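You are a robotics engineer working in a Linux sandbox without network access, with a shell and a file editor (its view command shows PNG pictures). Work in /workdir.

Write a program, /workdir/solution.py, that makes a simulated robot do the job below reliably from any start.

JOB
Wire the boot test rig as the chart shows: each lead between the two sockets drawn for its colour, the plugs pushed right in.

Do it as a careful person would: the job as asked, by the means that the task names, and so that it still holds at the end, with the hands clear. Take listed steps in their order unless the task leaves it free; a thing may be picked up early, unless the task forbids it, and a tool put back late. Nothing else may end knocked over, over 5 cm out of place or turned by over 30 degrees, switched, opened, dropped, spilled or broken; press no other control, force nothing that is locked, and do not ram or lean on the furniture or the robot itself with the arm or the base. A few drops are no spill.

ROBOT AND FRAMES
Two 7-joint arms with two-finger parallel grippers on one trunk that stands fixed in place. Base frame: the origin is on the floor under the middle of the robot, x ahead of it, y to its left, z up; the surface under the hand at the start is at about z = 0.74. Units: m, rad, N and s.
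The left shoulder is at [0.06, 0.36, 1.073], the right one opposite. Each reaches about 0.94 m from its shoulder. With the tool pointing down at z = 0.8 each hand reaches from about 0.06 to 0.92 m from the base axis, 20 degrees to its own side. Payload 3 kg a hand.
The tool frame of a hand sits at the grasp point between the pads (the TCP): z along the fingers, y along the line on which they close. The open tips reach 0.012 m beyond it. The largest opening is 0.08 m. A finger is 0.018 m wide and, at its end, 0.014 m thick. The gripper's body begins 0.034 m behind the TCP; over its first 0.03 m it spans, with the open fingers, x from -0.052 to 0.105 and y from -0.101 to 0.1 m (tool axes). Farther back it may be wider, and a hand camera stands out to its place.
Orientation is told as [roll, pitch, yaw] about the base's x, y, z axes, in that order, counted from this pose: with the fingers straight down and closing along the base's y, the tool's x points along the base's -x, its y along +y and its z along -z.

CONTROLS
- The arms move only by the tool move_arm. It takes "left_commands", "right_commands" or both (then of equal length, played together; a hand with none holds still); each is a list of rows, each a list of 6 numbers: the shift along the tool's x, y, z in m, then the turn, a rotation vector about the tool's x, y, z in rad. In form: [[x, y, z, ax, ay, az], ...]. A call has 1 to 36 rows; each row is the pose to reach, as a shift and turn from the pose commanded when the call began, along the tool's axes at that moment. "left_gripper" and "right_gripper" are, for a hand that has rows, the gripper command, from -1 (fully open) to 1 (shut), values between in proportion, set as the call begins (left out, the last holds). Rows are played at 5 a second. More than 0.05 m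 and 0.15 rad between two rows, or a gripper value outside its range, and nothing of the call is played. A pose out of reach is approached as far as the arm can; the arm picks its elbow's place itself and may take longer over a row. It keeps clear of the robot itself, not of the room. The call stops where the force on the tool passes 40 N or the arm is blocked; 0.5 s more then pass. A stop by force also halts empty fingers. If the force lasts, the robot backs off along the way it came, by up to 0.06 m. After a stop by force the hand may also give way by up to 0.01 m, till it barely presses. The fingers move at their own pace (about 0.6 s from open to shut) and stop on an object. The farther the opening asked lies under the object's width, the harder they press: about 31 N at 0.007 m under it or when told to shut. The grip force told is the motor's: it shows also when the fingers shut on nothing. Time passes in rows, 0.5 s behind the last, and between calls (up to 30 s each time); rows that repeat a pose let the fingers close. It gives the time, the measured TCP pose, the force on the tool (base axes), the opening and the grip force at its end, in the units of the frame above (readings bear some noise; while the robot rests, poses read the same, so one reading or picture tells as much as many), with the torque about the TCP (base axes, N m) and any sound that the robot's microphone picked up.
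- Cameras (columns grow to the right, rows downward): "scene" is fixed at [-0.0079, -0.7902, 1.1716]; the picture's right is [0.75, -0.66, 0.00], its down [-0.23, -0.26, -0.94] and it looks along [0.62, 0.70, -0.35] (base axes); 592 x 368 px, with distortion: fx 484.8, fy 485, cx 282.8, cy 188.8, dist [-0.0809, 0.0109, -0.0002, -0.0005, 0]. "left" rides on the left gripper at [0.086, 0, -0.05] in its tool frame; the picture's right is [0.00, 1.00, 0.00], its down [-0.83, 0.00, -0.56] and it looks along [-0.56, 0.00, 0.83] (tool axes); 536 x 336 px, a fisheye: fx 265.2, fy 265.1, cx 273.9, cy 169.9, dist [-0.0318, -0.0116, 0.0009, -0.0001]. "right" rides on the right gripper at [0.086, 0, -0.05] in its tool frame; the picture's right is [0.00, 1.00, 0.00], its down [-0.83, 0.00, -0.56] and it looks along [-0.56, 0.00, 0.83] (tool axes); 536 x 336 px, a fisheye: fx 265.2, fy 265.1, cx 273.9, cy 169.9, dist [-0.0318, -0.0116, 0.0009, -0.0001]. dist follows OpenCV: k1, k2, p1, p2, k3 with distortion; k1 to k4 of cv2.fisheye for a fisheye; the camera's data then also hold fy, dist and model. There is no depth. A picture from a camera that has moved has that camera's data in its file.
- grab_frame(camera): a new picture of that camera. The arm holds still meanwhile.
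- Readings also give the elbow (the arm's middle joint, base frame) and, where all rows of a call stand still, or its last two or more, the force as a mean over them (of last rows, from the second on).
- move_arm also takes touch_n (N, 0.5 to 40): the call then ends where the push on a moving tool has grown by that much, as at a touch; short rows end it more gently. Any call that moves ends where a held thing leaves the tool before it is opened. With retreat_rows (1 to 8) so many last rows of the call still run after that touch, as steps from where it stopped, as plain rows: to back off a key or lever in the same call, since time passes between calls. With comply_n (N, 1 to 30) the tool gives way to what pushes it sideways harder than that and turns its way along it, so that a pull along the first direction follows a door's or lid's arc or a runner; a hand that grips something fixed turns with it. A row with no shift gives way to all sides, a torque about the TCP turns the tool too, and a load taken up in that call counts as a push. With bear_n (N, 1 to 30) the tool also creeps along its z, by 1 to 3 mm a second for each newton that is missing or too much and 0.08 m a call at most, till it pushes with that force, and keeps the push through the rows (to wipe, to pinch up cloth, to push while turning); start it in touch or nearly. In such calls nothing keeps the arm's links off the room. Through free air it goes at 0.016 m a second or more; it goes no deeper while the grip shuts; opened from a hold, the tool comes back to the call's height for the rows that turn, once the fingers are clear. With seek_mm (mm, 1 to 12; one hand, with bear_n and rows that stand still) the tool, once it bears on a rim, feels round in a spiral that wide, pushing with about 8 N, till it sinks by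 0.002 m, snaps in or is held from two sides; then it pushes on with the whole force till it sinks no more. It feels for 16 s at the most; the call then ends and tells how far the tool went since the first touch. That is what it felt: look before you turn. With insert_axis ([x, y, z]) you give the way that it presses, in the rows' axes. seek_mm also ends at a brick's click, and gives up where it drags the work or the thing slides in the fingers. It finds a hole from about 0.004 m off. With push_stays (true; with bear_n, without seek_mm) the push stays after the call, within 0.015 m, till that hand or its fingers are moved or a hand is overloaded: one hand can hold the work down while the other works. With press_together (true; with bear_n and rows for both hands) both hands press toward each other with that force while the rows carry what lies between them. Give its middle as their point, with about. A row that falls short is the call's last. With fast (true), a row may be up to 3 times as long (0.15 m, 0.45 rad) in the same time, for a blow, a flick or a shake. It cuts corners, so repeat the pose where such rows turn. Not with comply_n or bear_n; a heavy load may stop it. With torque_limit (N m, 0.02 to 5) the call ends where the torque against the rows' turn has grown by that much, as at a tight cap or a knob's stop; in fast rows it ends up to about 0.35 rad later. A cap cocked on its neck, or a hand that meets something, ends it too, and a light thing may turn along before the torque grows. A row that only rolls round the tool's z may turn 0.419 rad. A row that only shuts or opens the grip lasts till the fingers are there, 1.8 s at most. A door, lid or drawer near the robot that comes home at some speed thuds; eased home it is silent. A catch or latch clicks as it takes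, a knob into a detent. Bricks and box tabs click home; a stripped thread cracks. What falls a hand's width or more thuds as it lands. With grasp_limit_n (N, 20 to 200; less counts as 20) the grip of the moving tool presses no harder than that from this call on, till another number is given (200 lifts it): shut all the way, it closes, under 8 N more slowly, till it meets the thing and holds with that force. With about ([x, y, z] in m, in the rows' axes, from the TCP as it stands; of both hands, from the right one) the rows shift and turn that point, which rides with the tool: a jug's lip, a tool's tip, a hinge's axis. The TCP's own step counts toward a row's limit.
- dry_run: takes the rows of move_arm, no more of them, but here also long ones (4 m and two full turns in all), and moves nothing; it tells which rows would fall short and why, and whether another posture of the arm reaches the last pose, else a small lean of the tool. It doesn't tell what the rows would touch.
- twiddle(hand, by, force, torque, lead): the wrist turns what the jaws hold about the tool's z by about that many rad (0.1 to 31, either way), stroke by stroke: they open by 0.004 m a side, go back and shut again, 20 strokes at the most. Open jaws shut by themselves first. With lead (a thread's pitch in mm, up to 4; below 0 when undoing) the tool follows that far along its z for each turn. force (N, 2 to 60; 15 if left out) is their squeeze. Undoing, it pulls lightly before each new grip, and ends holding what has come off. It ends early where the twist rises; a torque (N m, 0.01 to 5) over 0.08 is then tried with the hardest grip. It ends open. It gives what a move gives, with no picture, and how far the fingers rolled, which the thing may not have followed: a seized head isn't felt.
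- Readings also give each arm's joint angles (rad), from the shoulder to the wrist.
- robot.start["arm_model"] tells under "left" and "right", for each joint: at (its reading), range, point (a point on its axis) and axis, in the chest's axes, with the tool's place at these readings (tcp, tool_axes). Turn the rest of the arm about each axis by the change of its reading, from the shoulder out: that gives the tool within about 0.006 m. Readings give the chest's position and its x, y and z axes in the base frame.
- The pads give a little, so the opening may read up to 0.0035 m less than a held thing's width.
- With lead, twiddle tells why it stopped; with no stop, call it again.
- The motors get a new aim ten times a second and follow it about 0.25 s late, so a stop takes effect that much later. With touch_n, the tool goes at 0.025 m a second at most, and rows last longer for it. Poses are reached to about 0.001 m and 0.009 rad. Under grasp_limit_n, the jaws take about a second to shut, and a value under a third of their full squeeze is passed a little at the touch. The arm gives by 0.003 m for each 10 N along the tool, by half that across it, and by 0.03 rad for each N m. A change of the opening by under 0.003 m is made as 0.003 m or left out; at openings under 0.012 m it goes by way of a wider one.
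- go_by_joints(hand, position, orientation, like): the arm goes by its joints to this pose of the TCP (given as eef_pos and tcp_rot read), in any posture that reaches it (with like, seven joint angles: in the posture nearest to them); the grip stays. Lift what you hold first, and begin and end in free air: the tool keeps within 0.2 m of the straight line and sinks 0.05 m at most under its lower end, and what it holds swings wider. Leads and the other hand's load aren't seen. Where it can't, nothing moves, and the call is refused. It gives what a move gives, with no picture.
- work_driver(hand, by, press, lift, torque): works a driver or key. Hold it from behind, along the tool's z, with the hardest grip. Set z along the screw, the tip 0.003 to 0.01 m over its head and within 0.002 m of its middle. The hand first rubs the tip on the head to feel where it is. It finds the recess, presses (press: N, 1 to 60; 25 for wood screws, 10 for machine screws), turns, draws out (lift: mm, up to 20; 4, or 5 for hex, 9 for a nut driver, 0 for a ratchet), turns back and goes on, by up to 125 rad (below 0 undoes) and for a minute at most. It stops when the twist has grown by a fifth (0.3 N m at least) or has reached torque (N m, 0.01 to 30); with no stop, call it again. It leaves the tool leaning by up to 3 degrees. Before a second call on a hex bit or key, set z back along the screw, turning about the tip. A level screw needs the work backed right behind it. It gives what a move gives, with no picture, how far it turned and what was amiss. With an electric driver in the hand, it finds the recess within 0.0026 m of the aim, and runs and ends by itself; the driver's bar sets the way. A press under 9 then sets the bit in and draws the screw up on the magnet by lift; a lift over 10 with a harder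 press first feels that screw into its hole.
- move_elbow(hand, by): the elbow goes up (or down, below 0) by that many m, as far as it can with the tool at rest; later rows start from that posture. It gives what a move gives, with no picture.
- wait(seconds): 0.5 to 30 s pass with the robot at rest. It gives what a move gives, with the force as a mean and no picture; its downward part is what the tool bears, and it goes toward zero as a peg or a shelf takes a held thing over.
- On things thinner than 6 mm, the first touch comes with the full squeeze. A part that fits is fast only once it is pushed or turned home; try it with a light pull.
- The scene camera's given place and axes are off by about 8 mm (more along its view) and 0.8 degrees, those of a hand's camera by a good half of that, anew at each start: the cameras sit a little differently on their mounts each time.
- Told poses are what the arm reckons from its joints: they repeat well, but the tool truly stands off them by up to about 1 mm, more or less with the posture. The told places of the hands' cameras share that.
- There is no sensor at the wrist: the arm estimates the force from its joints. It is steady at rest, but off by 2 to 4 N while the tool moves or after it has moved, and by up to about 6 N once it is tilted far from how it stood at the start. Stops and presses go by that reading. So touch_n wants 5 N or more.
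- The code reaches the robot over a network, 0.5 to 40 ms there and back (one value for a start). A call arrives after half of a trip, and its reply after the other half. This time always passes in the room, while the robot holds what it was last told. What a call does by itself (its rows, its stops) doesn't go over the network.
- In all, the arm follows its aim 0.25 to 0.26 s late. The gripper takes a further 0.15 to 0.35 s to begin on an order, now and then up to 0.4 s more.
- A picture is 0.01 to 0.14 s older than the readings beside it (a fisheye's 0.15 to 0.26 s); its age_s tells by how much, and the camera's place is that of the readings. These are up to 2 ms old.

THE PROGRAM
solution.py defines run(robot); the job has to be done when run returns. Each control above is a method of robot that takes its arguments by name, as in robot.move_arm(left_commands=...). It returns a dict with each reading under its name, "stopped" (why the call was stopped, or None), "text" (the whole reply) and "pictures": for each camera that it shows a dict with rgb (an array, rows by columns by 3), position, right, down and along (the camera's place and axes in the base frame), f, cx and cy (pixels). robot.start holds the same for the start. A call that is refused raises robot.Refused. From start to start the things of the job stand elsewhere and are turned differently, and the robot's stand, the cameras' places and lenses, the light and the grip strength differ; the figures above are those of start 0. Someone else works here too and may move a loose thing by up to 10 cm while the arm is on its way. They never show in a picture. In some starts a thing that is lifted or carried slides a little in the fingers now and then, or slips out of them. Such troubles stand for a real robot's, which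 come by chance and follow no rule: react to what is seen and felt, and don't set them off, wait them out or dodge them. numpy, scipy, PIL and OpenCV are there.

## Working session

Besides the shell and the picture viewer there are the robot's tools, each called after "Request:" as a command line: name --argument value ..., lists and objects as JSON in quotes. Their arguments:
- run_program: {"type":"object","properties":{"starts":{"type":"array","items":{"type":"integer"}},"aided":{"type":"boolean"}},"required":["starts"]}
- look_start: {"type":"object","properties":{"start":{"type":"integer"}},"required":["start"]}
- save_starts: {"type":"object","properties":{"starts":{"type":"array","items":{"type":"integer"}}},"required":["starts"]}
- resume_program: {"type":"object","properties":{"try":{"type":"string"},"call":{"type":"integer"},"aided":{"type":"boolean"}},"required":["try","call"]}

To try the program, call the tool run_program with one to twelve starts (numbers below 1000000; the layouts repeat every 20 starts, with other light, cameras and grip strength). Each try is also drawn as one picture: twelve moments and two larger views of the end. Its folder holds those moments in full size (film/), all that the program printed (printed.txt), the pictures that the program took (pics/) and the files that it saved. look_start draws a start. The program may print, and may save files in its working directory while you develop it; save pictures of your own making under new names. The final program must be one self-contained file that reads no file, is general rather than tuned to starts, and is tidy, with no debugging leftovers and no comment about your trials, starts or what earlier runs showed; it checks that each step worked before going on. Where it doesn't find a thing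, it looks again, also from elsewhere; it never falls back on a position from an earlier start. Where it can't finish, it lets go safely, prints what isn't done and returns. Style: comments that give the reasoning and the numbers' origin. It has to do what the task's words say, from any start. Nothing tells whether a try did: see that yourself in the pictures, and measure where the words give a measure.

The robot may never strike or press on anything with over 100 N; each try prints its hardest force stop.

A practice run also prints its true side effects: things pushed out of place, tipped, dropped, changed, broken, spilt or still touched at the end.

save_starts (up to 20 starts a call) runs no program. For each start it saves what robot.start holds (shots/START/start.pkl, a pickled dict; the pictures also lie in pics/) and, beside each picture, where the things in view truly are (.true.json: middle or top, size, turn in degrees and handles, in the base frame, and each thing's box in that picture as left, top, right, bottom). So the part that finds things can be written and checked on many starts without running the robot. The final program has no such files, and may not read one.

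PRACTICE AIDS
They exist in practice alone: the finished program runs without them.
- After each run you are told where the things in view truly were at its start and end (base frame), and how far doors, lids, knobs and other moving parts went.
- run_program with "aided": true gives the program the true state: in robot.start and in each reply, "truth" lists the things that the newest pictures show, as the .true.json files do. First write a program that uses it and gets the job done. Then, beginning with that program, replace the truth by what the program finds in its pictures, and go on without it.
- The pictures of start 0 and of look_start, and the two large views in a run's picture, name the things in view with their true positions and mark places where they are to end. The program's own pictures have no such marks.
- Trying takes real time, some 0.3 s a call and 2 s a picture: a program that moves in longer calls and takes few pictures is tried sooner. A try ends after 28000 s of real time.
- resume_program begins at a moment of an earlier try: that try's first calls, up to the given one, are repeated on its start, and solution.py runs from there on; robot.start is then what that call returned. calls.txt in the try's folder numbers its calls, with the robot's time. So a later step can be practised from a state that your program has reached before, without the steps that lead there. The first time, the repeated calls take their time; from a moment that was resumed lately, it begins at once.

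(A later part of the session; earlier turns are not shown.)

```bash
cd /workdir && sed -n 1,420p src/f_job.py
```

```text
# ----------------------------------------------------------------------------
# The job.
# ----------------------------------------------------------------------------

FLUSH = 0.002  # a plug that stands out less is home: twice the error of the measurement
DETENT = 0.0055  # a plug resists over its last 3.5 mm; the grip may be 2 mm off
PUSH_LIMIT = 35.0  # N: plugs take up to 25, friction adds to that, and the arm stops at 40
GLIDE_LIMIT = 12.0  # N before the detent, where only a wedged pin resists
GRIP_HOLDS = 18.0  # N; the pads slide along a plug from about 22
SIDE_GIVE = 0.00015  # m by which the arm gives to 1 N across the tool
RUBBING = 8.0  # N: a pin that runs free takes less
STALLS = 6  # so many steps without headway end a push
SLIDE = 0.04  # an instrument may slide back so far toward the rail: 1 cm under what the job allows
SURE = 0.8  # plugs in plain view score 0.9 to 1.2, doubled cables up to 0.75
NEARER_HAND = {"black": "left", "red": "right", "yellow": "left", "white": "right"}
SUNK = 0.0018  # a light tap takes a pin 2.5 mm or more into its socket; on the rim, taps agree to 0.5 mm
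# Taps, in mm to the left and up. A socket takes a pin that is 1.2 mm off, and the height is the less sure.
TAPS = ((4.5, 0), (0, 0), (0, 2), (0, -2), (-1.8, 1), (1.8, 1), (-1.8, -1), (1.8, -1), (0, 4), (0, -4),
        (-1.8, 3), (1.8, 3), (-1.8, -3), (1.8, -3), (-3.6, 0), (3.6, -2), (-3.6, -2), (0, -6), (0, 6))
DROOP = 0.0007  # by so much the arm sinks when it begins to push

# A loose plug with the two maps that show it, and the sockets that it may go to.
Sighting = namedtuple("Sighting", "overview bench plug sockets")


class Job:
    def __init__(self, robot):
        self.rig = Rig()
        self.hands = {side: Hand(robot, side, self.rig) for side in ("left", "right")}
        self.hand = self.hands["right"]
        self.pushed = set()  # the sockets whose plug has snapped in or stood a full push
        self.latched = set()  # the sockets whose plug has snapped in or held against a pull
        self.unplugged = []  # a socket for each try to take its plug out again
        self.home = set()  # the sockets whose plug was seen to sit flush
        self.slid = dict.fromkeys(CASES, 0.0)  # how far back the pushes have moved each instrument
        self.tried = []  # (means, place) of each try at the present plug

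    def use(self, hand):
        """One hand works at a time; the other waits aside."""
        if hand is not self.hand:
            self.hand.park()
            self.hand = hand

    # --- Looking -------------------------------------------------------------

    def find_instruments(self, names):
        """Searches from over the bench's middle, then from other sides; returns the pictures."""
        views, missing = [], list(names)
        for x, y in ((0.38, -0.03), (0.45, 0.10), (0.30, -0.18), (0.50, -0.10), (0.30, 0.15)):
            views.append(self.hand.look_from(np.array([x, y, 1.05]), 0.0, np.radians(12)))
            missing = [name for name in missing if not self.rig.search(views[-1], name)]
            if not missing:
                return views
        raise Setback(f"not found: {', '.join(missing)}")

    def calibrate(self, hand):
        """Pictures from above and from three sides tell the camera's turn from its shift."""
        self.use(hand)
        for _ in range(3):
            views = self.find_instruments(CASES)
            middle, yaw = self.rig.point("ammeter", -0.08 * hand.sign, SOCKET_HEIGHT), self.rig.front()[1]
            views.append(hand.look_from(middle - 0.15 * heading(yaw) + 0.26 * UP, yaw, np.radians(-20)))
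            for turn in (0.8, 0.0, -0.8):
                way = yaw + turn * hand.sign
                views.append(hand.look_from(middle - 0.15 * heading(way) + 0.16 * UP, way, np.radians(8)))
            if self.rig.calibrate(views, hand.mount) < 0.5:
                self.rig.learn_faces(views)
                return
            hand.mount[:] = 0
        raise Setback(f"the {hand.side} camera can't be calibrated")

    def overview(self):
        """Maps the bench from its front edge to the panels, and follows the instruments."""
        middle, yaw = self.rig.front()
        view = self.hand.look_from(middle + turned(yaw) @ [-0.23, 0.0, 0.35], yaw, np.radians(-10))
        self.hand.unwind()
        for name in CASES:
            self.rig.follow(view, name)
        return BenchMap(view, self.rig, middle - 0.16 * heading(yaw), 0.24, 0.42)

    def close_view(self, point):
        """Maps the bench from straight over a point, where a thing's height does not shift it."""
        yaw = self.rig.front()[1]
        view = self.hand.look_from(point + turned(yaw) @ [-0.02, 0.0, 0.23], yaw, np.radians(-22))
        return BenchMap(view, self.rig, point, 0.18, 0.22)

    def order(self):
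        """The order of the leads, so that a wired one covers as little of the loose ones as may be.

        Yet a lead that lies on another goes before it, or it would be dragged off the bench.
        """
        overview = self.overview()

        def lies_on(light, dark):
            contacts = overview.contacts(light, dark)
            return len(contacts) and self.close_view(np.median(contacts, axis=0)).lies_on(light, dark)

        right = ["white", "red"] if lies_on("white", "red") else ["red", "white"]
        if lies_on("yellow", "black"):
            after_red = right.index("red") + 1
            return [*right[:after_red], "yellow", "black", *right[after_red:]]
        return ["black", *right, "yellow"]

    def sight_plugs(self, colour, count):
        """Looks closely at up to so many loose plugs in turn, first at the one farther from the panels."""
        overview = self.overview()
        plugs = overview.plugs(colour)
        middle, yaw = self.rig.front()
        for out, left in ((0.07, 0.0), (0.07, 0.17), (0.07, -0.17), (0.22, 0.3), (0.22, -0.3), (0.25, 0.0)):
            if plugs and plugs[0].score > SURE:
                break
            plugs = distinct(plugs + self.close_view(middle + turned(yaw) @ [-out, left, 0.0]).plugs(colour))
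        for rough in sorted(plugs[:count], key=lambda plug: (plug.score < SURE, plug.middle @ heading(yaw))):
            bench = self.close_view(rough.middle)
            near = [plug for plug in bench.plugs(colour) if np.linalg.norm(plug.middle - rough.middle) < 0.025]
            # A coil of cable may pass for a half hidden plug: after three vain tries, only a sure one counts.
            if near and (near[0].score > SURE or len(self.tried) < 3):
                others = [plug for plug in plugs[:count] if plug is not rough]
                yield Sighting(overview, bench, near[0], self.sockets_for(near[0], others))

    def sight_cable_ends(self, colour):
        """Looks closely at the places where a cable goes out of sight toward a loose plug."""
        overview = self.overview()
        for rough in overview.cable_ends(colour):
            bench = self.close_view(rough.cable[10])
            near = [end for end in bench.cable_ends(colour) if np.linalg.norm(end.middle - rough.middle) < 0.05]
            yield Sighting(overview, *((bench, near[0]) if near else (overview, rough)), self.unwired(colour))

    def sockets_for(self, plug, others):
        """The lead's empty sockets, the better one for this plug first."""
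        sockets = self.unwired(plug.colour)
        # The lead keeps its U: seen along the pins, the left plug goes to the left socket.
        if others and (others[0].middle - plug.middle) @ turned(plug.yaw)[:, 1] > 0:
            return sockets[::-1]
        return sockets

    def gap(self, socket, colour):
        """How far the plug stands out of this socket, or None.

        A cable may cross one line of sight, so there are three. They come
        from aside, so that a plug that lies under the socket doesn't count.
        """
        gaps = []
        for back, left in ((0.12, 0.05), (0.12, -0.05), (0.08, 0.03)):
            mouth, yaw = self.rig.mouth(socket)
            view = self.hand.look_from(mouth + turned(yaw) @ [-back, left * self.hand.sign, 0.17], yaw, np.radians(-5))
            self.follow(view, socket)
            gaps += {plug_gap(view, self.rig, socket, colour)} - {None}
            if gaps and (min(gaps) < FLUSH or socket not in self.pushed):
                break
        return min(gaps, default=None)

    def follow(self, view, socket):
        if not self.rig.follow(view, socket[0]):
            raise Setback(f"the {socket[0]} is not in sight")

    # --- Taking a plug -------------------------------------------------------

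    def reachable(self, plans):
        """The first plan whose first two poses a hand reaches, or None. That hand is then the one in use."""
        for hand in sorted(self.hands.values(), key=lambda hand: hand is not self.hand) if plans else ():
            self.use(hand)
            for plan in plans:
                if hand.reaches(*plan[:2]):
                    return plan
        return None

    def choose(self, means, plans, apart):
        """The same among the plans that begin so far from earlier tries, which would fail in the same way."""
        fresh = (plan for plan in plans
                 if all(means != tried or np.linalg.norm(plan[0][:2] - place) > apart for tried, place in self.tried))
        plan = self.reachable(list(islice(fresh, 6)))
        if plan:
            self.tried.append((means, plan[0][:2]))
        return plan

    def lower(self, pose, opening):
        """Brings the fingers down to a pose; slowly from the height at which the hand could meet something."""
        hand = self.hand
        pose = hand.wound(pose)
        hand.go(*hand.way_over(pose), rest=1, **hand.fingers(opening))
        hand.go(pose, step=CREEP, touch_n=TOUCH)

    def touch_down(self, pose, opening, height=-0.006):
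        """Sinks to this height, or till it feels the bench or a cable on it. Returns the height."""
        hand = self.hand
        self.lower(raised(pose, 0.014), opening)
        hand.move(hand.wound(raised(pose, height)), step=0.0012, touch_n=LIGHT_TOUCH)
        hand.ease(-UP)
        height = hand.pose()[2] - pose[2]
        if height > 0.0065:
            raise Setback("a finger came down on something thicker than a cable")
        return height

    def let_go(self, opening):
        """Opens the fingers and draws them up; wider if they are caught."""
        hand = self.hand
        for extra in (0.0, 0.015):
            hand.set_opening(min(opening + extra, FULL_OPENING))
            if not hand.move(hand.over(hand.pose()), step=CREEP, touch_n=SNAG):
                break
        self.withdraw()

    def withdraw(self):
        """Rises slowly till no wired lead could follow: one that hangs on a finger would drag the instruments.

        If one holds the hand back, moves along the jaws' line, each way in turn, strip it off.
        """
        hand = self.hand
        low = hand.pose()
        for left in (0.0, 0.08, -0.08, 0.16, -0.16):
            if left:
                hand.move(low, low + np.r_[left * turned(low[3])[:, 1], 0, 0], step=CREEP, touch_n=SNAG)
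            over = hand.over(hand.pose())
            high = np.r_[over[0] - 0.04, over[1], TABLE_Z + LOOP_HEIGHT, over[3:]]  # a stretched arm can't rise
            if hand.move(over, high, step=CREEP, touch_n=SNAG, **hand.fingers(FULL_OPENING)) in (None, OUT_OF_REACH):
                return
        hand.move(low, step=CREEP, touch_n=SNAG)
        raise Caught(f"a lead hangs on the {hand.side} hand")

    def lay_down(self, pose):
        """Lets go 4 mm over the bench, a cable's thickness. Slowly at the end: the plug may get under the fingers.

        The jaws open wide, since a cable that springs up between them would hang on the ledge over a pad.
        """
        hand = self.hand
        pose = hand.wound(pose)
        # A lead that has stopped the hand is not pulled any farther.
        if hand.reply["stopped"] or hand.move(*hand.way_over(pose), step=CREEP, touch_n=SNAG):
            pose = self.way_down(pose[2])
        if not hand.move(raised(pose, 0.018), step=CREEP, touch_n=SNAG):
            hand.move(raised(pose, 0.004), step=0.0015, touch_n=LIGHT_TOUCH)
        hand.ease(-UP)
        if hand.pose()[2] > pose[2] + 0.0055:  # fingers that stand on something would ride up on it as they open
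            hand.move(raised(hand.pose(), 0.003), step=CREEP)
        self.let_go(FULL_OPENING)

    def way_down(self, height):
        """Where a lead that holds the hand back can be laid: under it, or as far before that as the hand needs."""
        pose, away = self.hand.pose(), np.r_[-heading(self.rig.front()[1]), 0, 0]
        pose[2] = height
        while self.rig.hand_clearance(pose, FULL_OPENING) < HAND_GAP:
            pose += 0.005 * away
        self.hand.move(raised(pose, max(self.hand.pose()[2] - height, 0.018)), step=CREEP, touch_n=SNAG)
        return pose

    def rake(self, sighting):
        """Draws a plug away from the panels if the hand has no room over it; says whether it did."""
        _, bench, plug, _ = sighting
        plan = grip_clearance(self.rig, plug) < HAND_GAP and self.choose("rake", rakes(bench, plug), 0.012)
        if not plan:
            return False
        hand, (start, end) = self.hand, plan
        self.touch_down(start, 0.0)
        stroke = raised(hand.pose(), 0.001)
        hand.move(stroke, stroke + end - start, step=CREEP, touch_n=TOUCH)
        # Away from the plug before rising, so as not to roll it.
        hand.move(advanced(raised(hand.pose(), 0.004), 0.004), step=0.01)
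        self.let_go(0.0)
        return True

    def part(self, sighting):
        """Pushes a plug off another one that lies beside it; says whether it did."""
        _, bench, plug, _ = sighting
        plan = self.choose("part", partings(bench, plug), 0.004)
        if not plan:
            return False
        hand, start = self.hand, self.hand.wound(plan[0])
        top = raised(start, SHAPES[plug.colour].height)
        self.lower(raised(top, 0.004), 0.0)
        hand.move(raised(top, -0.004), step=0.0012, touch_n=LIGHT_TOUCH)  # the groove takes 3 mm of the edge
        hand.move(raised(start + plan[1] - plan[0], 0.003), step=0.002, touch_n=TOUCH)
        self.let_go(0.0)
        return True

    def tow(self, sighting, pinches):
        """Pinches a plug or its cable and lays it down elsewhere; says whether it did."""
        overview, bench, plug, sockets = sighting
        plan = self.choose("tow", tows(overview, plug, sockets[0], pinches(bench, plug)), 0.03)
        if not plan:
            return False
        pinch, release, width = plan
        # A body is taken over the top of any cable beside it.
        self.touch_down(pinch, opening_for(width), CABLE_WIDTH + 0.0005 if width > CABLE_WIDTH else -0.006)
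        if not 0.001 < self.hand.set_opening(0.0) < width + 0.0015:
            raise Setback("the fingers missed the lead, or caught another one too")
        self.lay_down(release)
        return True

    # --- Plugging in ---------------------------------------------------------

    def socket_pose(self, socket, colour, back=0.0):
        """The pose at which a gripped plug's body is so far before its socket."""
        mouth, yaw = self.rig.mouth(socket)
        return advanced(on_bench(mouth - UP * SHAPES[colour].height / 2, yaw, LEAN), -GRIP_BACK - back)

    def check_hold(self, colour):
        """The pads give 1 to 3.5 mm; a cable caught beside the plug, or a flat plug's roll, adds more."""
        if not -0.0035 < self.hand.reading("gripper_width") - SHAPES[colour].width < 0.0:
            raise Setback(f"the {colour} plug is not held properly")

    def short_of(self, socket, reach):
        """How far the TCP, which is home at reach from the panel, still has to go."""
        mouth, yaw = self.rig.mouth(socket)
        return (mouth - self.hand.pose()[:3]) @ heading(yaw) - reach

    def follow_slide(self, socket):
        """Follows an instrument that the hand is moving, and adds up how far back it has gone."""
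        name = socket[0]
        before = self.rig.poses[name]
        self.rig.follow(self.hand.view(), name, sliding=True)
        self.slid[name] += (self.rig.poses[name] - before)[:2] @ heading(before[2])[:2]

    def press(self, socket, colour, reach):
        """Pushes the plug on till it snaps in; says whether it got as far as the detent.

        The arm sags sideways under a push, and that wedges a pin: so each step gives
        way to the side load, and a pin that rubs all the same is twisted to and fro.
        """
        hand, stalls, aimed = self.hand, 0, self.rig.mouth(socket)[1]
        for _ in range(60):
            if self.short_of(socket, reach) < -0.001 and not hand.snapped:
                self.follow_slide(socket)
            short, (mouth, yaw) = self.short_of(socket, reach), self.rig.mouth(socket)
            push, left, up = hand.push(turned(yaw))
            # Still beyond home under a hard push: the fingers are sliding along the plug, toward the panel.
            if hand.snapped or stalls == STALLS or short < (-0.001 if push > GRIP_HOLDS else -0.005):
                break
            ahead = min(0.003, ((PUSH_LIMIT if short < DETENT else GLIDE_LIMIT) - push) * GIVE)
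            # An instrument turns as it slides; the hand turns with it, by what exceeds the error of a sighting.
            turn = np.clip(yaw - aimed, -0.04, 0.04) if abs(yaw - aimed) > 0.02 else 0.0
            aimed += turn
            twist = SHAPES[colour].twist if push > RUBBING else 0.0
            if hand.shove(turned(yaw) @ [ahead, -SIDE_GIVE * left, -SIDE_GIVE * up], turn, twist, mouth):
                break
            stalls = stalls + 1 if (stalls or ahead < 0.001) and self.short_of(socket, reach) > short - 0.0005 else 0
        hand.ease(heading(hand.pose()[3]))
        if hand.snapped or stalls == STALLS and self.short_of(socket, reach) < FLUSH:
            self.pushed.add(socket)
        if hand.snapped:
            self.latched.add(socket)
        return hand.snapped or self.short_of(socket, reach) < DETENT

    def holds(self, socket, twist=0.0):
        """Draws an instrument forward by the gripped plug, 6 mm at least; says whether the plug stayed in."""
        hand, name = self.hand, socket[0]
        self.follow_slide(socket)
        reach, goal = self.short_of(socket, 0.0), min(SLIDE / 2, self.slid[name] - 3 * FLUSH)
        for _ in range(20):
            mouth, yaw = self.rig.mouth(socket)
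            push, left, up = hand.push(turned(yaw))
            if self.slid[name] < goal or -push > GRIP_HOLDS:
                break
            hand.shove(turned(yaw) @ [-0.003, -SIDE_GIVE * left, -SIDE_GIVE * up], twist=twist, pivot=mouth)
            self.follow_slide(socket)
            if self.short_of(socket, reach) > FLUSH:
                return False
        hand.ease(-heading(hand.pose()[3]))
        return True

    def draw_back(self, socket, colour):
        """Returns an instrument that has slid far. A plug stiff enough to push it also holds enough to draw it."""
        if self.slid[socket[0]] < SLIDE or socket not in self.pushed:
            return
        self.follow_slide(socket)
        reach = self.short_of(socket, 0.0)
        if not self.holds(socket):
            self.hand.snapped = False
            self.forget(socket)
            self.press(socket, colour, reach)

    def back_out(self, socket, colour):
        """Draws a pin that has not latched out of its socket, twisting it in case it is wedged."""
        hand, (mouth, yaw) = self.hand, self.rig.mouth(socket)
        hand.shove(-0.02 * heading(yaw), twist=SHAPES[colour].twist, pivot=mouth)
        hand.move(advanced(hand.pose(), -0.02), step=CREEP)

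    def feel_in(self, home, shape):
        """Taps round the aim till the pin goes in deeper than on the rim, which the first tap finds.

        Returns how much sooner than expected the pin met the rim, or None if it found no way in.
        """
        hand = self.hand
        waiting, depths = list(TAPS), {}
        while waiting:
            tap = waiting.pop(0)
            aim = home + np.r_[turned(home[3]) @ [0.0, *tap] / 1000, 0, 0]
            clear = advanced(aim, min(depths.values()) - 0.003 if depths else -shape.pin - 0.007)
            if depths:
                hand.go(advanced(hand.pose(), (clear - hand.pose())[:3] @ heading(home[3])), clear, step=0.004, rest=1)
            else:
                hand.go(clear, step=CREEP, rest=1, touch_n=TOUCH)
            hand.move(advanced(aim, 0.003), step=0.001, touch_n=LIGHT_TOUCH)
            depths[tap] = (hand.pose() - home)[:3] @ heading(home[3])
            deepest = max(depths, key=depths.get)
            # Eight taps tell the rim to 0.2 mm: then a tight pin that has got only into the chamfer shows, too.
            entered = min(depths.values()) + SUNK if len(depths) < 8 else np.median([*depths.values()]) + 0.0013
            if hand.snapped or depths[tap] > entered:
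                on_rim = [depth for depth in depths.values() if depth < depths[tap]]
                return -shape.pin - np.median(on_rim) if on_rim else 0.0
            if depths[deepest] > entered:
                del depths[deepest]
                waiting.insert(0, deepest)
        return None

    def level_pin(self, socket, home):
        """A socket found well over the aim shows a plug that lay nose down, tipped over its body's front edge."""
        pose, mouth = self.hand.pose(), self.rig.mouth(socket)[0]
        tilt = min((pose[2] - home[2] - 0.0005) / BANANA.pin, 0.2)  # at 0.25 the pin would lie on the bench
        if tilt > 0.09:  # less may be the error of the socket's height
            swung = mouth + Rotation.from_rotvec(-tilt * turned(pose[3])[:, 1]).apply(pose[:3] - mouth)
            self.hand.move(np.r_[swung, pose[3], pose[4] + tilt], step=0.001, touch_n=TOUCH)

    def insert(self, socket, colour, low):
        """Carries a plug that sits so low in the fingers to its socket, and pushes it in."""
        hand, shape = self.hand, SHAPES[colour]
        hand.go(*hand.way_over(self.socket_pose(socket, colour, 0.08)), step=CREEP, touch_n=SNAG, rest=2)
        self.check_hold(colour)
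        self.follow(hand.view(), socket)
```

```bash
cd /workdir && sed -n 420,620p src/f_job.py; cat dev/hook.py; cat dev/sum.sh dev/sh.sh dev/brief.sh
```

```text
        self.follow(hand.view(), socket)
        # A second look from near by, where the arm's error is that of the push.
        hand.go(hand.wound(raised(self.socket_pose(socket, colour, 0.045), 0.03)), step=0.015, rest=2)
        self.follow(hand.view(), socket)
        home = hand.wound(raised(self.socket_pose(socket, colour), low + DROOP))
        hand.go(advanced(home, -shape.pin - 0.015), step=CREEP, touch_n=TOUCH)
        self.check_hold(colour)
        hand.snapped = False
        sooner = self.feel_in(home, shape)
        if sooner is not None:
            self.level_pin(socket, home)
        if sooner is None or not self.press(socket, colour, GRIP_BACK + sooner):
            self.back_out(socket, colour)
            raise Setback(f"the {colour} plug did not go into its socket")
        self.draw_back(socket, colour)
        self.rig.filled.add(socket)
        self.let_go(opening_for(shape.width) + 0.003)

    def push_home(self, socket, colour, gap):
        """Shuts the fingers round the sleeve, where they bear on the body's shoulder and can't slide."""
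        mouth, yaw = self.rig.mouth(socket)
        shape = SHAPES[colour]
        edge = tool_axes(yaw, LEAN) @ [-FINGER_WIDTH / 2, 0.0, FINGER_TIP]  # the tips' front edge
        sag = 0.4 * min(gap, 0.008)  # the tail of a plug that is part way in hangs down
        pose = np.r_[mouth - edge - heading(yaw) * (gap + shape.length + 0.002) - sag * UP, yaw, LEAN]
        if not self.reachable([(pose, advanced(pose, gap + 0.01))]):
            raise Setback(f"no hand reaches the {colour} plug")
        self.lower(pose, 0.024)
        if self.hand.set_opening(0.0) < 0.001:
            self.forget(socket)
            raise Setback(f"the fingers find no {colour} plug at the socket")
        self.hand.snapped = False
        self.press(socket, colour, edge @ heading(yaw) + shape.length)
        self.let_go(0.024)

    def unplug(self, socket, colour, gap):
        """Takes a plug out of its socket and lays it down, unless it holds fast; says whether it came out."""
        self.unplugged.append(socket)
        shape = SHAPES[colour]
        rest = grip_pose(resting_place(self.overview(), colour, socket))
        grip = self.socket_pose(socket, colour, gap)
        if not self.reachable([(grip, rest)]):
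            raise Setback(f"no hand reaches the {colour} plug")
        self.lower(grip, opening_for(shape.width))
        self.hand.set_opening(0.0)
        if self.holds(socket, shape.twist):
            self.let_go(opening_for(shape.width) + 0.003)
            return False
        self.back_out(socket, colour)
        self.lay_down(rest)
        return True

    def forget(self, socket):
        for sockets in (self.rig.filled, self.pushed, self.latched):
            sockets.discard(socket)

    def push_flush(self, socket, colour):
        """Pushes a plug that stands out or has not stood a push, twice at the most; returns its gap."""
        for pushes_left in (2, 1, 0):
            gap = self.gap(socket, colour)
            if gap is None:
                self.forget(socket)
                raise Setback(f"the {colour} plug is not in its socket")
            self.rig.filled.add(socket)
            if gap < FLUSH and socket in self.pushed or not pushes_left:
                return gap
            self.push_home(socket, colour, max(gap, 0.0035))

    def check_socket(self, socket, colour):
        """A plug is home if it looks flush, and has snapped in or holds against a pull.

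        One that does neither after a full push may have a cable caught between it and the
        panel. It is plugged in anew, twice at the most; after that, it stays if it looks flush.
        """
        self.home.discard(socket)
        gap = self.push_flush(socket, colour)
        if socket not in self.latched and self.unplugged.count(socket) < 2:
            if self.unplug(socket, colour, gap):
                raise Setback(f"the {colour} plug did not snap in")
            if gap < FLUSH:  # else it is only wedged
                self.latched.add(socket)
            gap = self.push_flush(socket, colour)
        if gap >= FLUSH or socket not in self.pushed:
            raise Setback(f"the {colour} plug stands out by {1000 * gap:.0f} mm")
        self.home.add(socket)

    def plug_in(self, sighting, room=ROOM):
        """Takes a plug from where it lies to a socket; says whether it could be gripped there."""
        overview, bench, plug, sockets = sighting
        colour = plug.colour
        plan = self.choose("grip", ((grip, self.socket_pose(socket, colour, -SLIDE), free, socket)
                                    for grip, free in grips(bench, plug, room) for socket in sockets), 0.012)
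        if not plan:
            return False
        hand, (grip, _, free, socket) = self.hand, plan
        height = self.touch_down(grip, opening_for(SHAPES[colour].width))
        hand.set_opening(0.0)
        self.check_hold(colour)
        try:
            if free is not grip:
                hand.go(hand.pose() + free - grip, step=CREEP, touch_n=TOUCH)
            # Up to 2 mm, the height is the arm's error; beyond that, a finger stood on a cable.
            self.insert(socket, colour, height if height > 0.002 else 0.0)
        except Setback:
            self.lay_down(grip_pose(resting_place(overview, colour, socket)))
            raise
        self.tried.clear()
        self.check_socket(socket, colour)
        return True

    def advance(self, colour):
        """One step toward wiring this lead; says whether there was any to take."""
        sockets = self.unwired(colour)
        for socket in self.rig.filled.intersection(sockets):
            self.check_socket(socket, colour)
            return True
        sightings = []
        for sighting in self.sight_plugs(colour, len(sockets)):
            if self.plug_in(sighting):
                return True
            sightings.append(sighting)
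        from_under, by_body, by_neck, by_cable, by_any = (partial(self.tow, pinches=pinches) for pinches in (
            underpass_pinches, body_pinches, partial(cable_pinches, farthest=NECK), cable_pinches,
            partial(cable_pinches, room=0.0)))
        # A pinched cable may keep a kink, and any tow swings the lead's other plug about if that is loose.
        gentle = (from_under, by_body, by_neck, self.part)
        gentle = (self.rake, *gentle) if len(sockets) == 2 else (*gentle, self.rake)
        # The last two put up with a finger that comes down on another cable.
        rough = (by_cable, partial(self.plug_in, room=0.0), by_any)
        return (any(step(sighting) for means in (gentle, rough) for sighting in sightings for step in means)
                or any(self.tow(sighting, pinches=blind_pinches) for sighting in self.sight_cable_ends(colour)))

    def recover(self):
        """Lets go of anything and rises, so that the next step starts afresh."""
        if self.hand.pose()[2] < TABLE_Z + TRAVEL_HEIGHT - 0.005:
            self.let_go(0.025)

    def attempt(self, step, *arguments):
        """What the step returns; True after a setback, since another try may help."""
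        try:
            return step(*arguments)
        except (Setback, self.hand.robot.Refused) as setback:
            print(f"Trying again: {setback}")
            self.recover()
            return True

    def unwired(self, colour):
        return [socket for socket in CHART[colour] if socket not in self.home]

    def wire_lead(self, colour):
        """Up to ten steps. If there seems to be none to take, it looks once more."""
        self.tried.clear()
        for step in range(10):
            if not self.unwired(colour):
                return
            if step == 0:
                self.use(self.hands[NEARER_HAND[colour]])
            if not any(self.attempt(self.advance, colour) for _ in range(2)):
                return

    def wire(self):
        for hand in self.hands.values():
            self.calibrate(hand)
        order = self.order()
        # A lead that resists is left for the next round: by then the others lie differently.
        for _ in range(3):
            for colour in order:
                self.wire_lead(colour)
            # Work on one lead may have loosened another.
            for colour, sockets in CHART.items():
                for socket in self.rig.filled.intersection(sockets):
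                    self.attempt(self.check_socket, socket, colour)
            if not any(map(self.unwired, CHART)):
                return

    def finish(self):
        """Does as much of the job as can be done, and takes the hand away."""
        try:
            self.wire()
        except (Setback, self.hand.robot.Refused) as setback:
            print(f"Giving up: {setback}")
            self.recover()
        self.hand.park()


def run(robot):
    job = Job(robot)
    try:
        job.finish()
    except Caught as caught:
        print(f"Stopping with the jaws open: {caught}")
    missing = [f"{colour} into {' '.join(socket)}" for colour, sockets in CHART.items()
               for socket in sockets if socket not in job.home & job.latched]
    print("Not done: " + ", ".join(missing) if missing else "All eight plugs are home.")

# ================= dev hooks =================
import pickle as _pk, traceback as _tb, time as _tm, builtins as _bi
_LOG=open('log.txt','w')
def log(*a): _bi.print(*a,file=_LOG,flush=True)
def print(*a): log('PRINT',*a); _bi.print(*a) if not str(a[0]).startswith('Trying') else None
_NM={'bench supply':'supply','ammeter':'ammeter','boot dock':'dock'}
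class _P:
    def __init__(s,r): s.r=r; s.start=r.start; s.Refused=r.Refused; s.n=0; s.k=0; s.truth=[]; s.t=0; s.tag=''
    def __getattr__(s,name):
        def f(**k):
            s.k+=1
            if s.t>_CAP: raise RuntimeError('dev time cap')
            try: o=getattr(s.r,name)(**k)
            except s.r.Refused as e: log('REFUSED',name,e); raise
            if name=='grab_frame':
                c=k['camera']; s.truth=o.get('truth',[]); j=_J[0]
                fn=f's{s.n:03d}_{c}_{s.tag}'; s.n+=1
                _pk.dump(dict(pic=o['pictures'][c],truth=s.truth,cam=c,mount=j.hands[c].mount.copy(),rig={k:({n:tuple(f) for n,f in v.items()} if k=='faces' else v) for k,v in j.rig.__dict__.items()},last={k:v for k,v in j.hands[c].reply.items() if k!='pictures'}),open(fn+'.pkl','wb')); log(f'  #{s.k} PIC',fn)
                if s.tag=='insert':
                    p=j.hand.pose()
                    for t in s.truth:
                        if 'plug' in t['name'] and np.linalg.norm(t['centre']-p[:3])<0.03: log('  inhand',np.round((t['centre']-p[:3])@turned(p[3])*1000-([6.5,0,-10.7] if 'white' in t['name'] else [9.5,0,-8.7]),1),t['tilt'])
            elif name=='dry_run':
                if 'every' not in o['text']: log('  dry',o['text'][:130])
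            else:
                h=k.get('hand') or('left' if 'left_commands' in k else 'right'); s.t=o['time']
                ex={a:(round(float(b),2) if isinstance(b,float) else b) for a,b in k.items() if 'commands' not in a and a not in('insert_axis','like','position','orientation')}
                log(f"  #{s.k} {s.t:.1f} {h[0]} n{len(k.get(h+'_commands',[]))} {ex or ''} p{o[h+'_eef_pos']} r{np.round(o[h+'_tcp_rot'],2).tolist()} F{o[h+'_wrist_force']} T{o[h+'_torque']} w{o[h+'_gripper_width']} {'HEARD '+str(o['heard']) if o.get('heard') else ''} {('STOP '+o['stopped'].split('; the comm')[0].replace('the force on the tool changed by as much as was asked','touch').replace('stopped in row ','').replace(' hand)',')')) if o['stopped'] else ''}")
            return o
        return f
_CAP=2600; _J=[None]; _R=[None]
def _fmt(x):
    if isinstance(x,Plug): return f'<{x.colour} {np.round(x.middle[:2],3).tolist()} {np.degrees(x.yaw):.0f} s{x.score:.2f} n{0 if x.cable is None else len(x.cable)}{_err(x)}>'
    if isinstance(x,Hand): return x.side
    if isinstance(x,(BenchMap,View,Rig)): return ''
    if isinstance(x,np.ndarray): return str(np.round(x,3).tolist())
    if isinstance(x,(list,tuple)): return '('+' '.join(map(_fmt,x))+')'
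    if isinstance(x,(float,np.floating)): return f'{x:.4f}'
    return str(x)
def _err(p):
    T=[t for t in _R[0].truth if t['name'].startswith(p.colour) and 'plug' in t['name']]
    if not T or p.cable is None: return ''
    t=min(T,key=lambda t:np.linalg.norm(t['centre']-p.middle)); d=(t['centre']-p.middle)@turned(p.yaw)*1000-[0 if p.colour=='white' else 3.5,0,0]
    return f" err {d[0]:.1f} {d[1]:.1f} z{d[2]:.1f} {(np.degrees(p.yaw)-t['yaw'])%180-90:.0f}d t{t['tilt']}"
def _tpose(n):
    for t in _R[0].truth:
        if _NM.get(t['name'])==n: a=np.radians(t['yaw']+90); return np.r_[(np.array(t['centre'])-0.08*heading(a))[:2],a]
def _wrap(o,name,pre=True,post=False,tag=False,extra=None):
    f=getattr(o,name) if not isinstance(o,dict) else o[name]
    def g(*a,**k):
        if pre: log(name.upper(),*[_fmt(x) for x in a[1:]])
        if tag: _R[0].tag=name
        r=f(*a,**k)
        if post: log(' ',name,*([] if pre else [_fmt(x) for x in a[1:]]),'->',_fmt(r),extra(a,r) if extra else '')
        return r
    if isinstance(o,dict): o[name]=g
    else: setattr(o,name,g)
def _fe(a,r):
    rig,n=a[0],a[2]; t=_tpose(n)
    if t is None or n not in rig.poses: return f'{_LK[0]:.2f} dz {(rig.levels.get(n,0.74)-0.74)*1000:.1f}'
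    d=np.r_[(t-rig.poses[n])[:2],0]@turned(t[2])*1000
    return f'{_LK[0]:.2f} dz {(rig.levels.get(n,0.74)-0.74)*1000:.1f} err {d[0]:.1f} {d[1]:.1f} {np.degrees(t[2]-rig.poses[n][2]):.1f}d'
def _ge(a,r):
    j,so,c=a; t=_tpose(so[0]); T=[t for t in _R[0].truth if t['name'].startswith(c) and 'plug' in t['name']]
    if t is None or not T: return ''
    m=panel_points(t,0.74,CASES[so[0]].marks[so[1]].right,0.034); p=min(T,key=lambda t:np.linalg.norm(t['centre']-m))
    return 'true '+str(np.round((m-p['centre'])@turned(t[2])*1000-[14.5 if c=='white' else 11.5,0,0],1).tolist())
for _n in('calibrate','overview','close_view','insert'): _wrap(Job,_n,tag=True)
for _n in('advance','push_home','lay_down','touch_down'): _wrap(Job,_n)
_wrap(Job,'press',post=True,tag=True)
def _tac(name):
    f=getattr(Job,name)
    def g(j,s,**k):
        ks=' '.join(str(v) if isinstance(v,float) else getattr(v,'__name__',None) or str(v.keywords) for v in k.values())
        _TAG[0]=f"{name.upper()} {_fmt(s.plug)} {_fmt(s.sockets)} {ks}"
        r=f(j,s,**k)
        if not r: log('  no',name,_fmt(s.plug),ks,'clear %.3f room %.3f'%(grip_clearance(j.rig,s.plug),room_at(s.bench,s.plug,pinch_ground(SHAPES[s.plug.colour].width))))
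        return r
    setattr(Job,name,g)
_TAG=['']
for _n in('plug_in','rake','tow','part'): _tac(_n)
_ch=Job.choose
def _nch(j,means,*a):
    r=_ch(j,means,*a)
    if r: log('FETCH '+_fmt(r[0][:2]) if means=='haul' else _TAG[0],j.hand.side,_fmt(r[3])+(' back' if r[2] is not r[0] else '') if len(r)>3 else '')
    elif means=='haul': log('FETCH none')
    return r
Job.choose=_nch
_wrap(Job,'gap',pre=False,post=True,tag=True,extra=_ge)
_wrap(globals(),'plug_gap',pre=False,post=True)
_oo=Job.order
def _no(j): r=_oo(j); log('PRINT order',*r); return r
Job.order=_no
_wrap(Job,'holds',pre=False,post=True); _wrap(Job,'way_down'); _wrap(Job,'withdraw'); _wrap(Job,'draw_back',pre=False,post=True,extra=lambda a,r:_fmt(list(a[0].slid.values())))
for _n in('follow','search'): _wrap(Rig,_n,pre=False,post=True,extra=_fe)
_wrap(Rig,'calibrate',pre=False,post=True)
_LK=[0]; _ff=Rig._fit_face
def _nf(*a): r=_ff(*a); _LK[0]=r[0]; return r
Rig._fit_face=_nf
_fi=Job.feel_in
def _nfi(j,home,shape):
    log('FEEL_IN',_fmt(home)); h=j.hand; r=_fi(j,home,shape); log('  felt',r is not None,np.round((h.pose()-home)[:3]@turned(home[3])*1000+[shape.pin*1000,0,0],1)); return r
Job.feel_in=_nfi
_oi=Job.__init__
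def _ni(s,r): _oi(s,r); _J[0]=s
Job.__init__=_ni
_run=run
def run(robot):
    _R[0]=_P(robot); t0=_tm.process_time()
    try: _run(_R[0])
    except Exception: log(_tb.format_exc()); _bi.print(_tb.format_exc()[-60:])
    log('END sim',_R[0].t,'calls',_R[0].k,'cpu',round(_tm.process_time()-t0))
#!/bin/bash
# sum.sh NNN
cd /workdir
grep -h "PRINT Trying" runs/$1_*/log.txt | sed -E 's/in row [0-9]+//; s/(black|red|yellow|white|left hand|right hand)/X/g' | cut -c21-110 | sort | uniq -c | sort -rn
for d in runs/$1_*; do echo -n "$(basename $d) snaps $(grep -c 'HEARD.*snap' $d/log.txt) $(grep HEARD $d/log.txt | grep -v snap | sed 's/.*HEARD//' | cut -c1-20| tr '\n' ' '): "; grep -E "^(PLUG_IN|RAKE|PART|TOW|PUSH_HOME|PRINT Trying|WAY_DOWN)" $d/log.txt | sed -E 's/^PRINT.*/*/; s/^WAY.*/~/; s/^PUSH.*/P/; s/^PLUG_IN <(.)[^>]*>.* 0\.0 .*/\U\1!/; s/^PLUG_IN <(.).*/\U\1/; s/^RAKE <(.).*/\1k/; s/^PART <(.).*/\1p/; s/^TOW <(.).*underpass.*/\1u/; s/^TOW <(.).*body.*/\1b/; s/^TOW <(.).*farthest.*/\1n/; s/^TOW <(.).*blind.*/\1h/; s/^TOW <(.).*room.*/\1a/; s/^TOW <(.).*/\1c/' | tr '\n' ' '; echo; done
#!/bin/bash
# sh.sh dir from to [width]
sed -n "$2,$3p" /workdir/runs/$1/log.txt | sed -E 's/ T\[[^]]*\]//; s/\{.touch_n.: /t/; s/ +/ /g; s/ \((left|right)\): touch//; s/ [0-9]+\.[0-9] [lr] n/ n/; s/([[ -])0\./\1./g; s/, /,/g' | cut -c1-${4:-120}
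#!/bin/bash
# brief.sh dir [from to]
grep -E "^(PRINT|PLUG_IN|RAKE|PART|TOW|WAY_DOWN|FETCH|PUSH_HOME|END|REFUSED|  gap|  holds|  felt F)|HEARD|follow.*False|STOP.*(passed|blocked|left the|seek|sank|felt)" $1/log.txt | sed -E 's/p\[.*F\[[^]]*\]//; s/stopped in row//; s/the force on the tool passed its limit at/LIMIT/; s/\(the readings.*//; s/ err [^>]*>/>/; s/PRINT Trying again:/!/; s/ \(\(.*\)\)//; s/ 0\.001 / /; s/the force on the tool changed.*/touch/; s/_pinches//; s/..farthest.: 0.07./neck/; s/ 0\.0(04|12|16)0$//' | awk '/^  gap/{split($0,a,"-> "); v=a[2]+0; if(a[2]!~/^None/ && v<0.002)next} /HEARD snap/{printf " +snap@%s",$2; next} {printf "\n%s",substr($0,1,100)} END{print ""}' | sed -n "${2:-1},${3:-50}p"
```

```bash
cd /workdir && grep -n -E "holds|draw_back|PRESS|HEARD" runs/043_start6006/log.txt | sed -E 's/p\[.*w0/ w0/' | cut -c1-150
```

```text
105:PRESS (supply +) red 0.0235
113:  #72 140.8 r n8   w0.0109 HEARD snap 
116:  draw_back (supply +) red -> None (0.0000 0.0000 0.0000)
157:PRESS (ammeter A) red 0.0214
160:  #100 201.9 r n8   w0.0109 HEARD snap 
163:  draw_back (ammeter A) red -> None (0.0000 0.0000 0.0000)
208:PRESS (dock +) yellow 0.0205
241:  #154 308.6 l n8   w0.0109 HEARD snap 
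244:  draw_back (dock +) yellow -> None (0.0000 0.0000 0.0275)
312:PRESS (ammeter COM) yellow 0.0220
318:  #202 428.9 l n8   w0.0109 HEARD snap 
321:  draw_back (ammeter COM) yellow -> None (0.0000 0.0000 0.0275)
365:PRESS (supply -) black 0.0205
370:  #233 490.0 l n8   w0.0105 HEARD snap 
373:  draw_back (supply -) black -> None (0.0000 0.0000 0.0275)
455:PRESS (dock -) black 0.0188
460:  #291 616.7 l n8   w0.0109 HEARD snap 
463:  draw_back (dock -) black -> None (0.0000 0.0000 0.0275)
508:PRESS (supply USB) white 0.0217
511:  #323 704.8 r n8   w0.0152 HEARD snap 
514:  draw_back (supply USB) white -> None (0.0000 0.0000 0.0275)
551:  #347 760.1 r n4 {'right_gripper': -1.0}  w0.08 HEARD thud 
600:PRESS (dock USB) white 0.0163
630:  #405 869.3 l n8   w0.0152 HEARD snap 
688:  holds (dock USB) -> False 
689:PRESS (dock USB) white 0.0172
782:  draw_back (dock USB) white -> None (0.0000 0.0000 0.0502)
796:PRESS (dock USB) white 0.0412
825:PRESS (dock USB) white 0.0412
902:  holds (dock USB) 0.0300 -> False 
956:  #630 1172.2 l n19 {'touch_n': 6.0}  w0.013 HEARD pop STOP 13 (left): touch
1038:PRESS (dock USB) white 0.0201
1095:  #727 1363.9 l n8   w0.0152 HEARD snap 
1163:  holds (dock USB) -> True 
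1164:  draw_back (dock USB) white -> None (0.0000 0.0000 0.0472)
```

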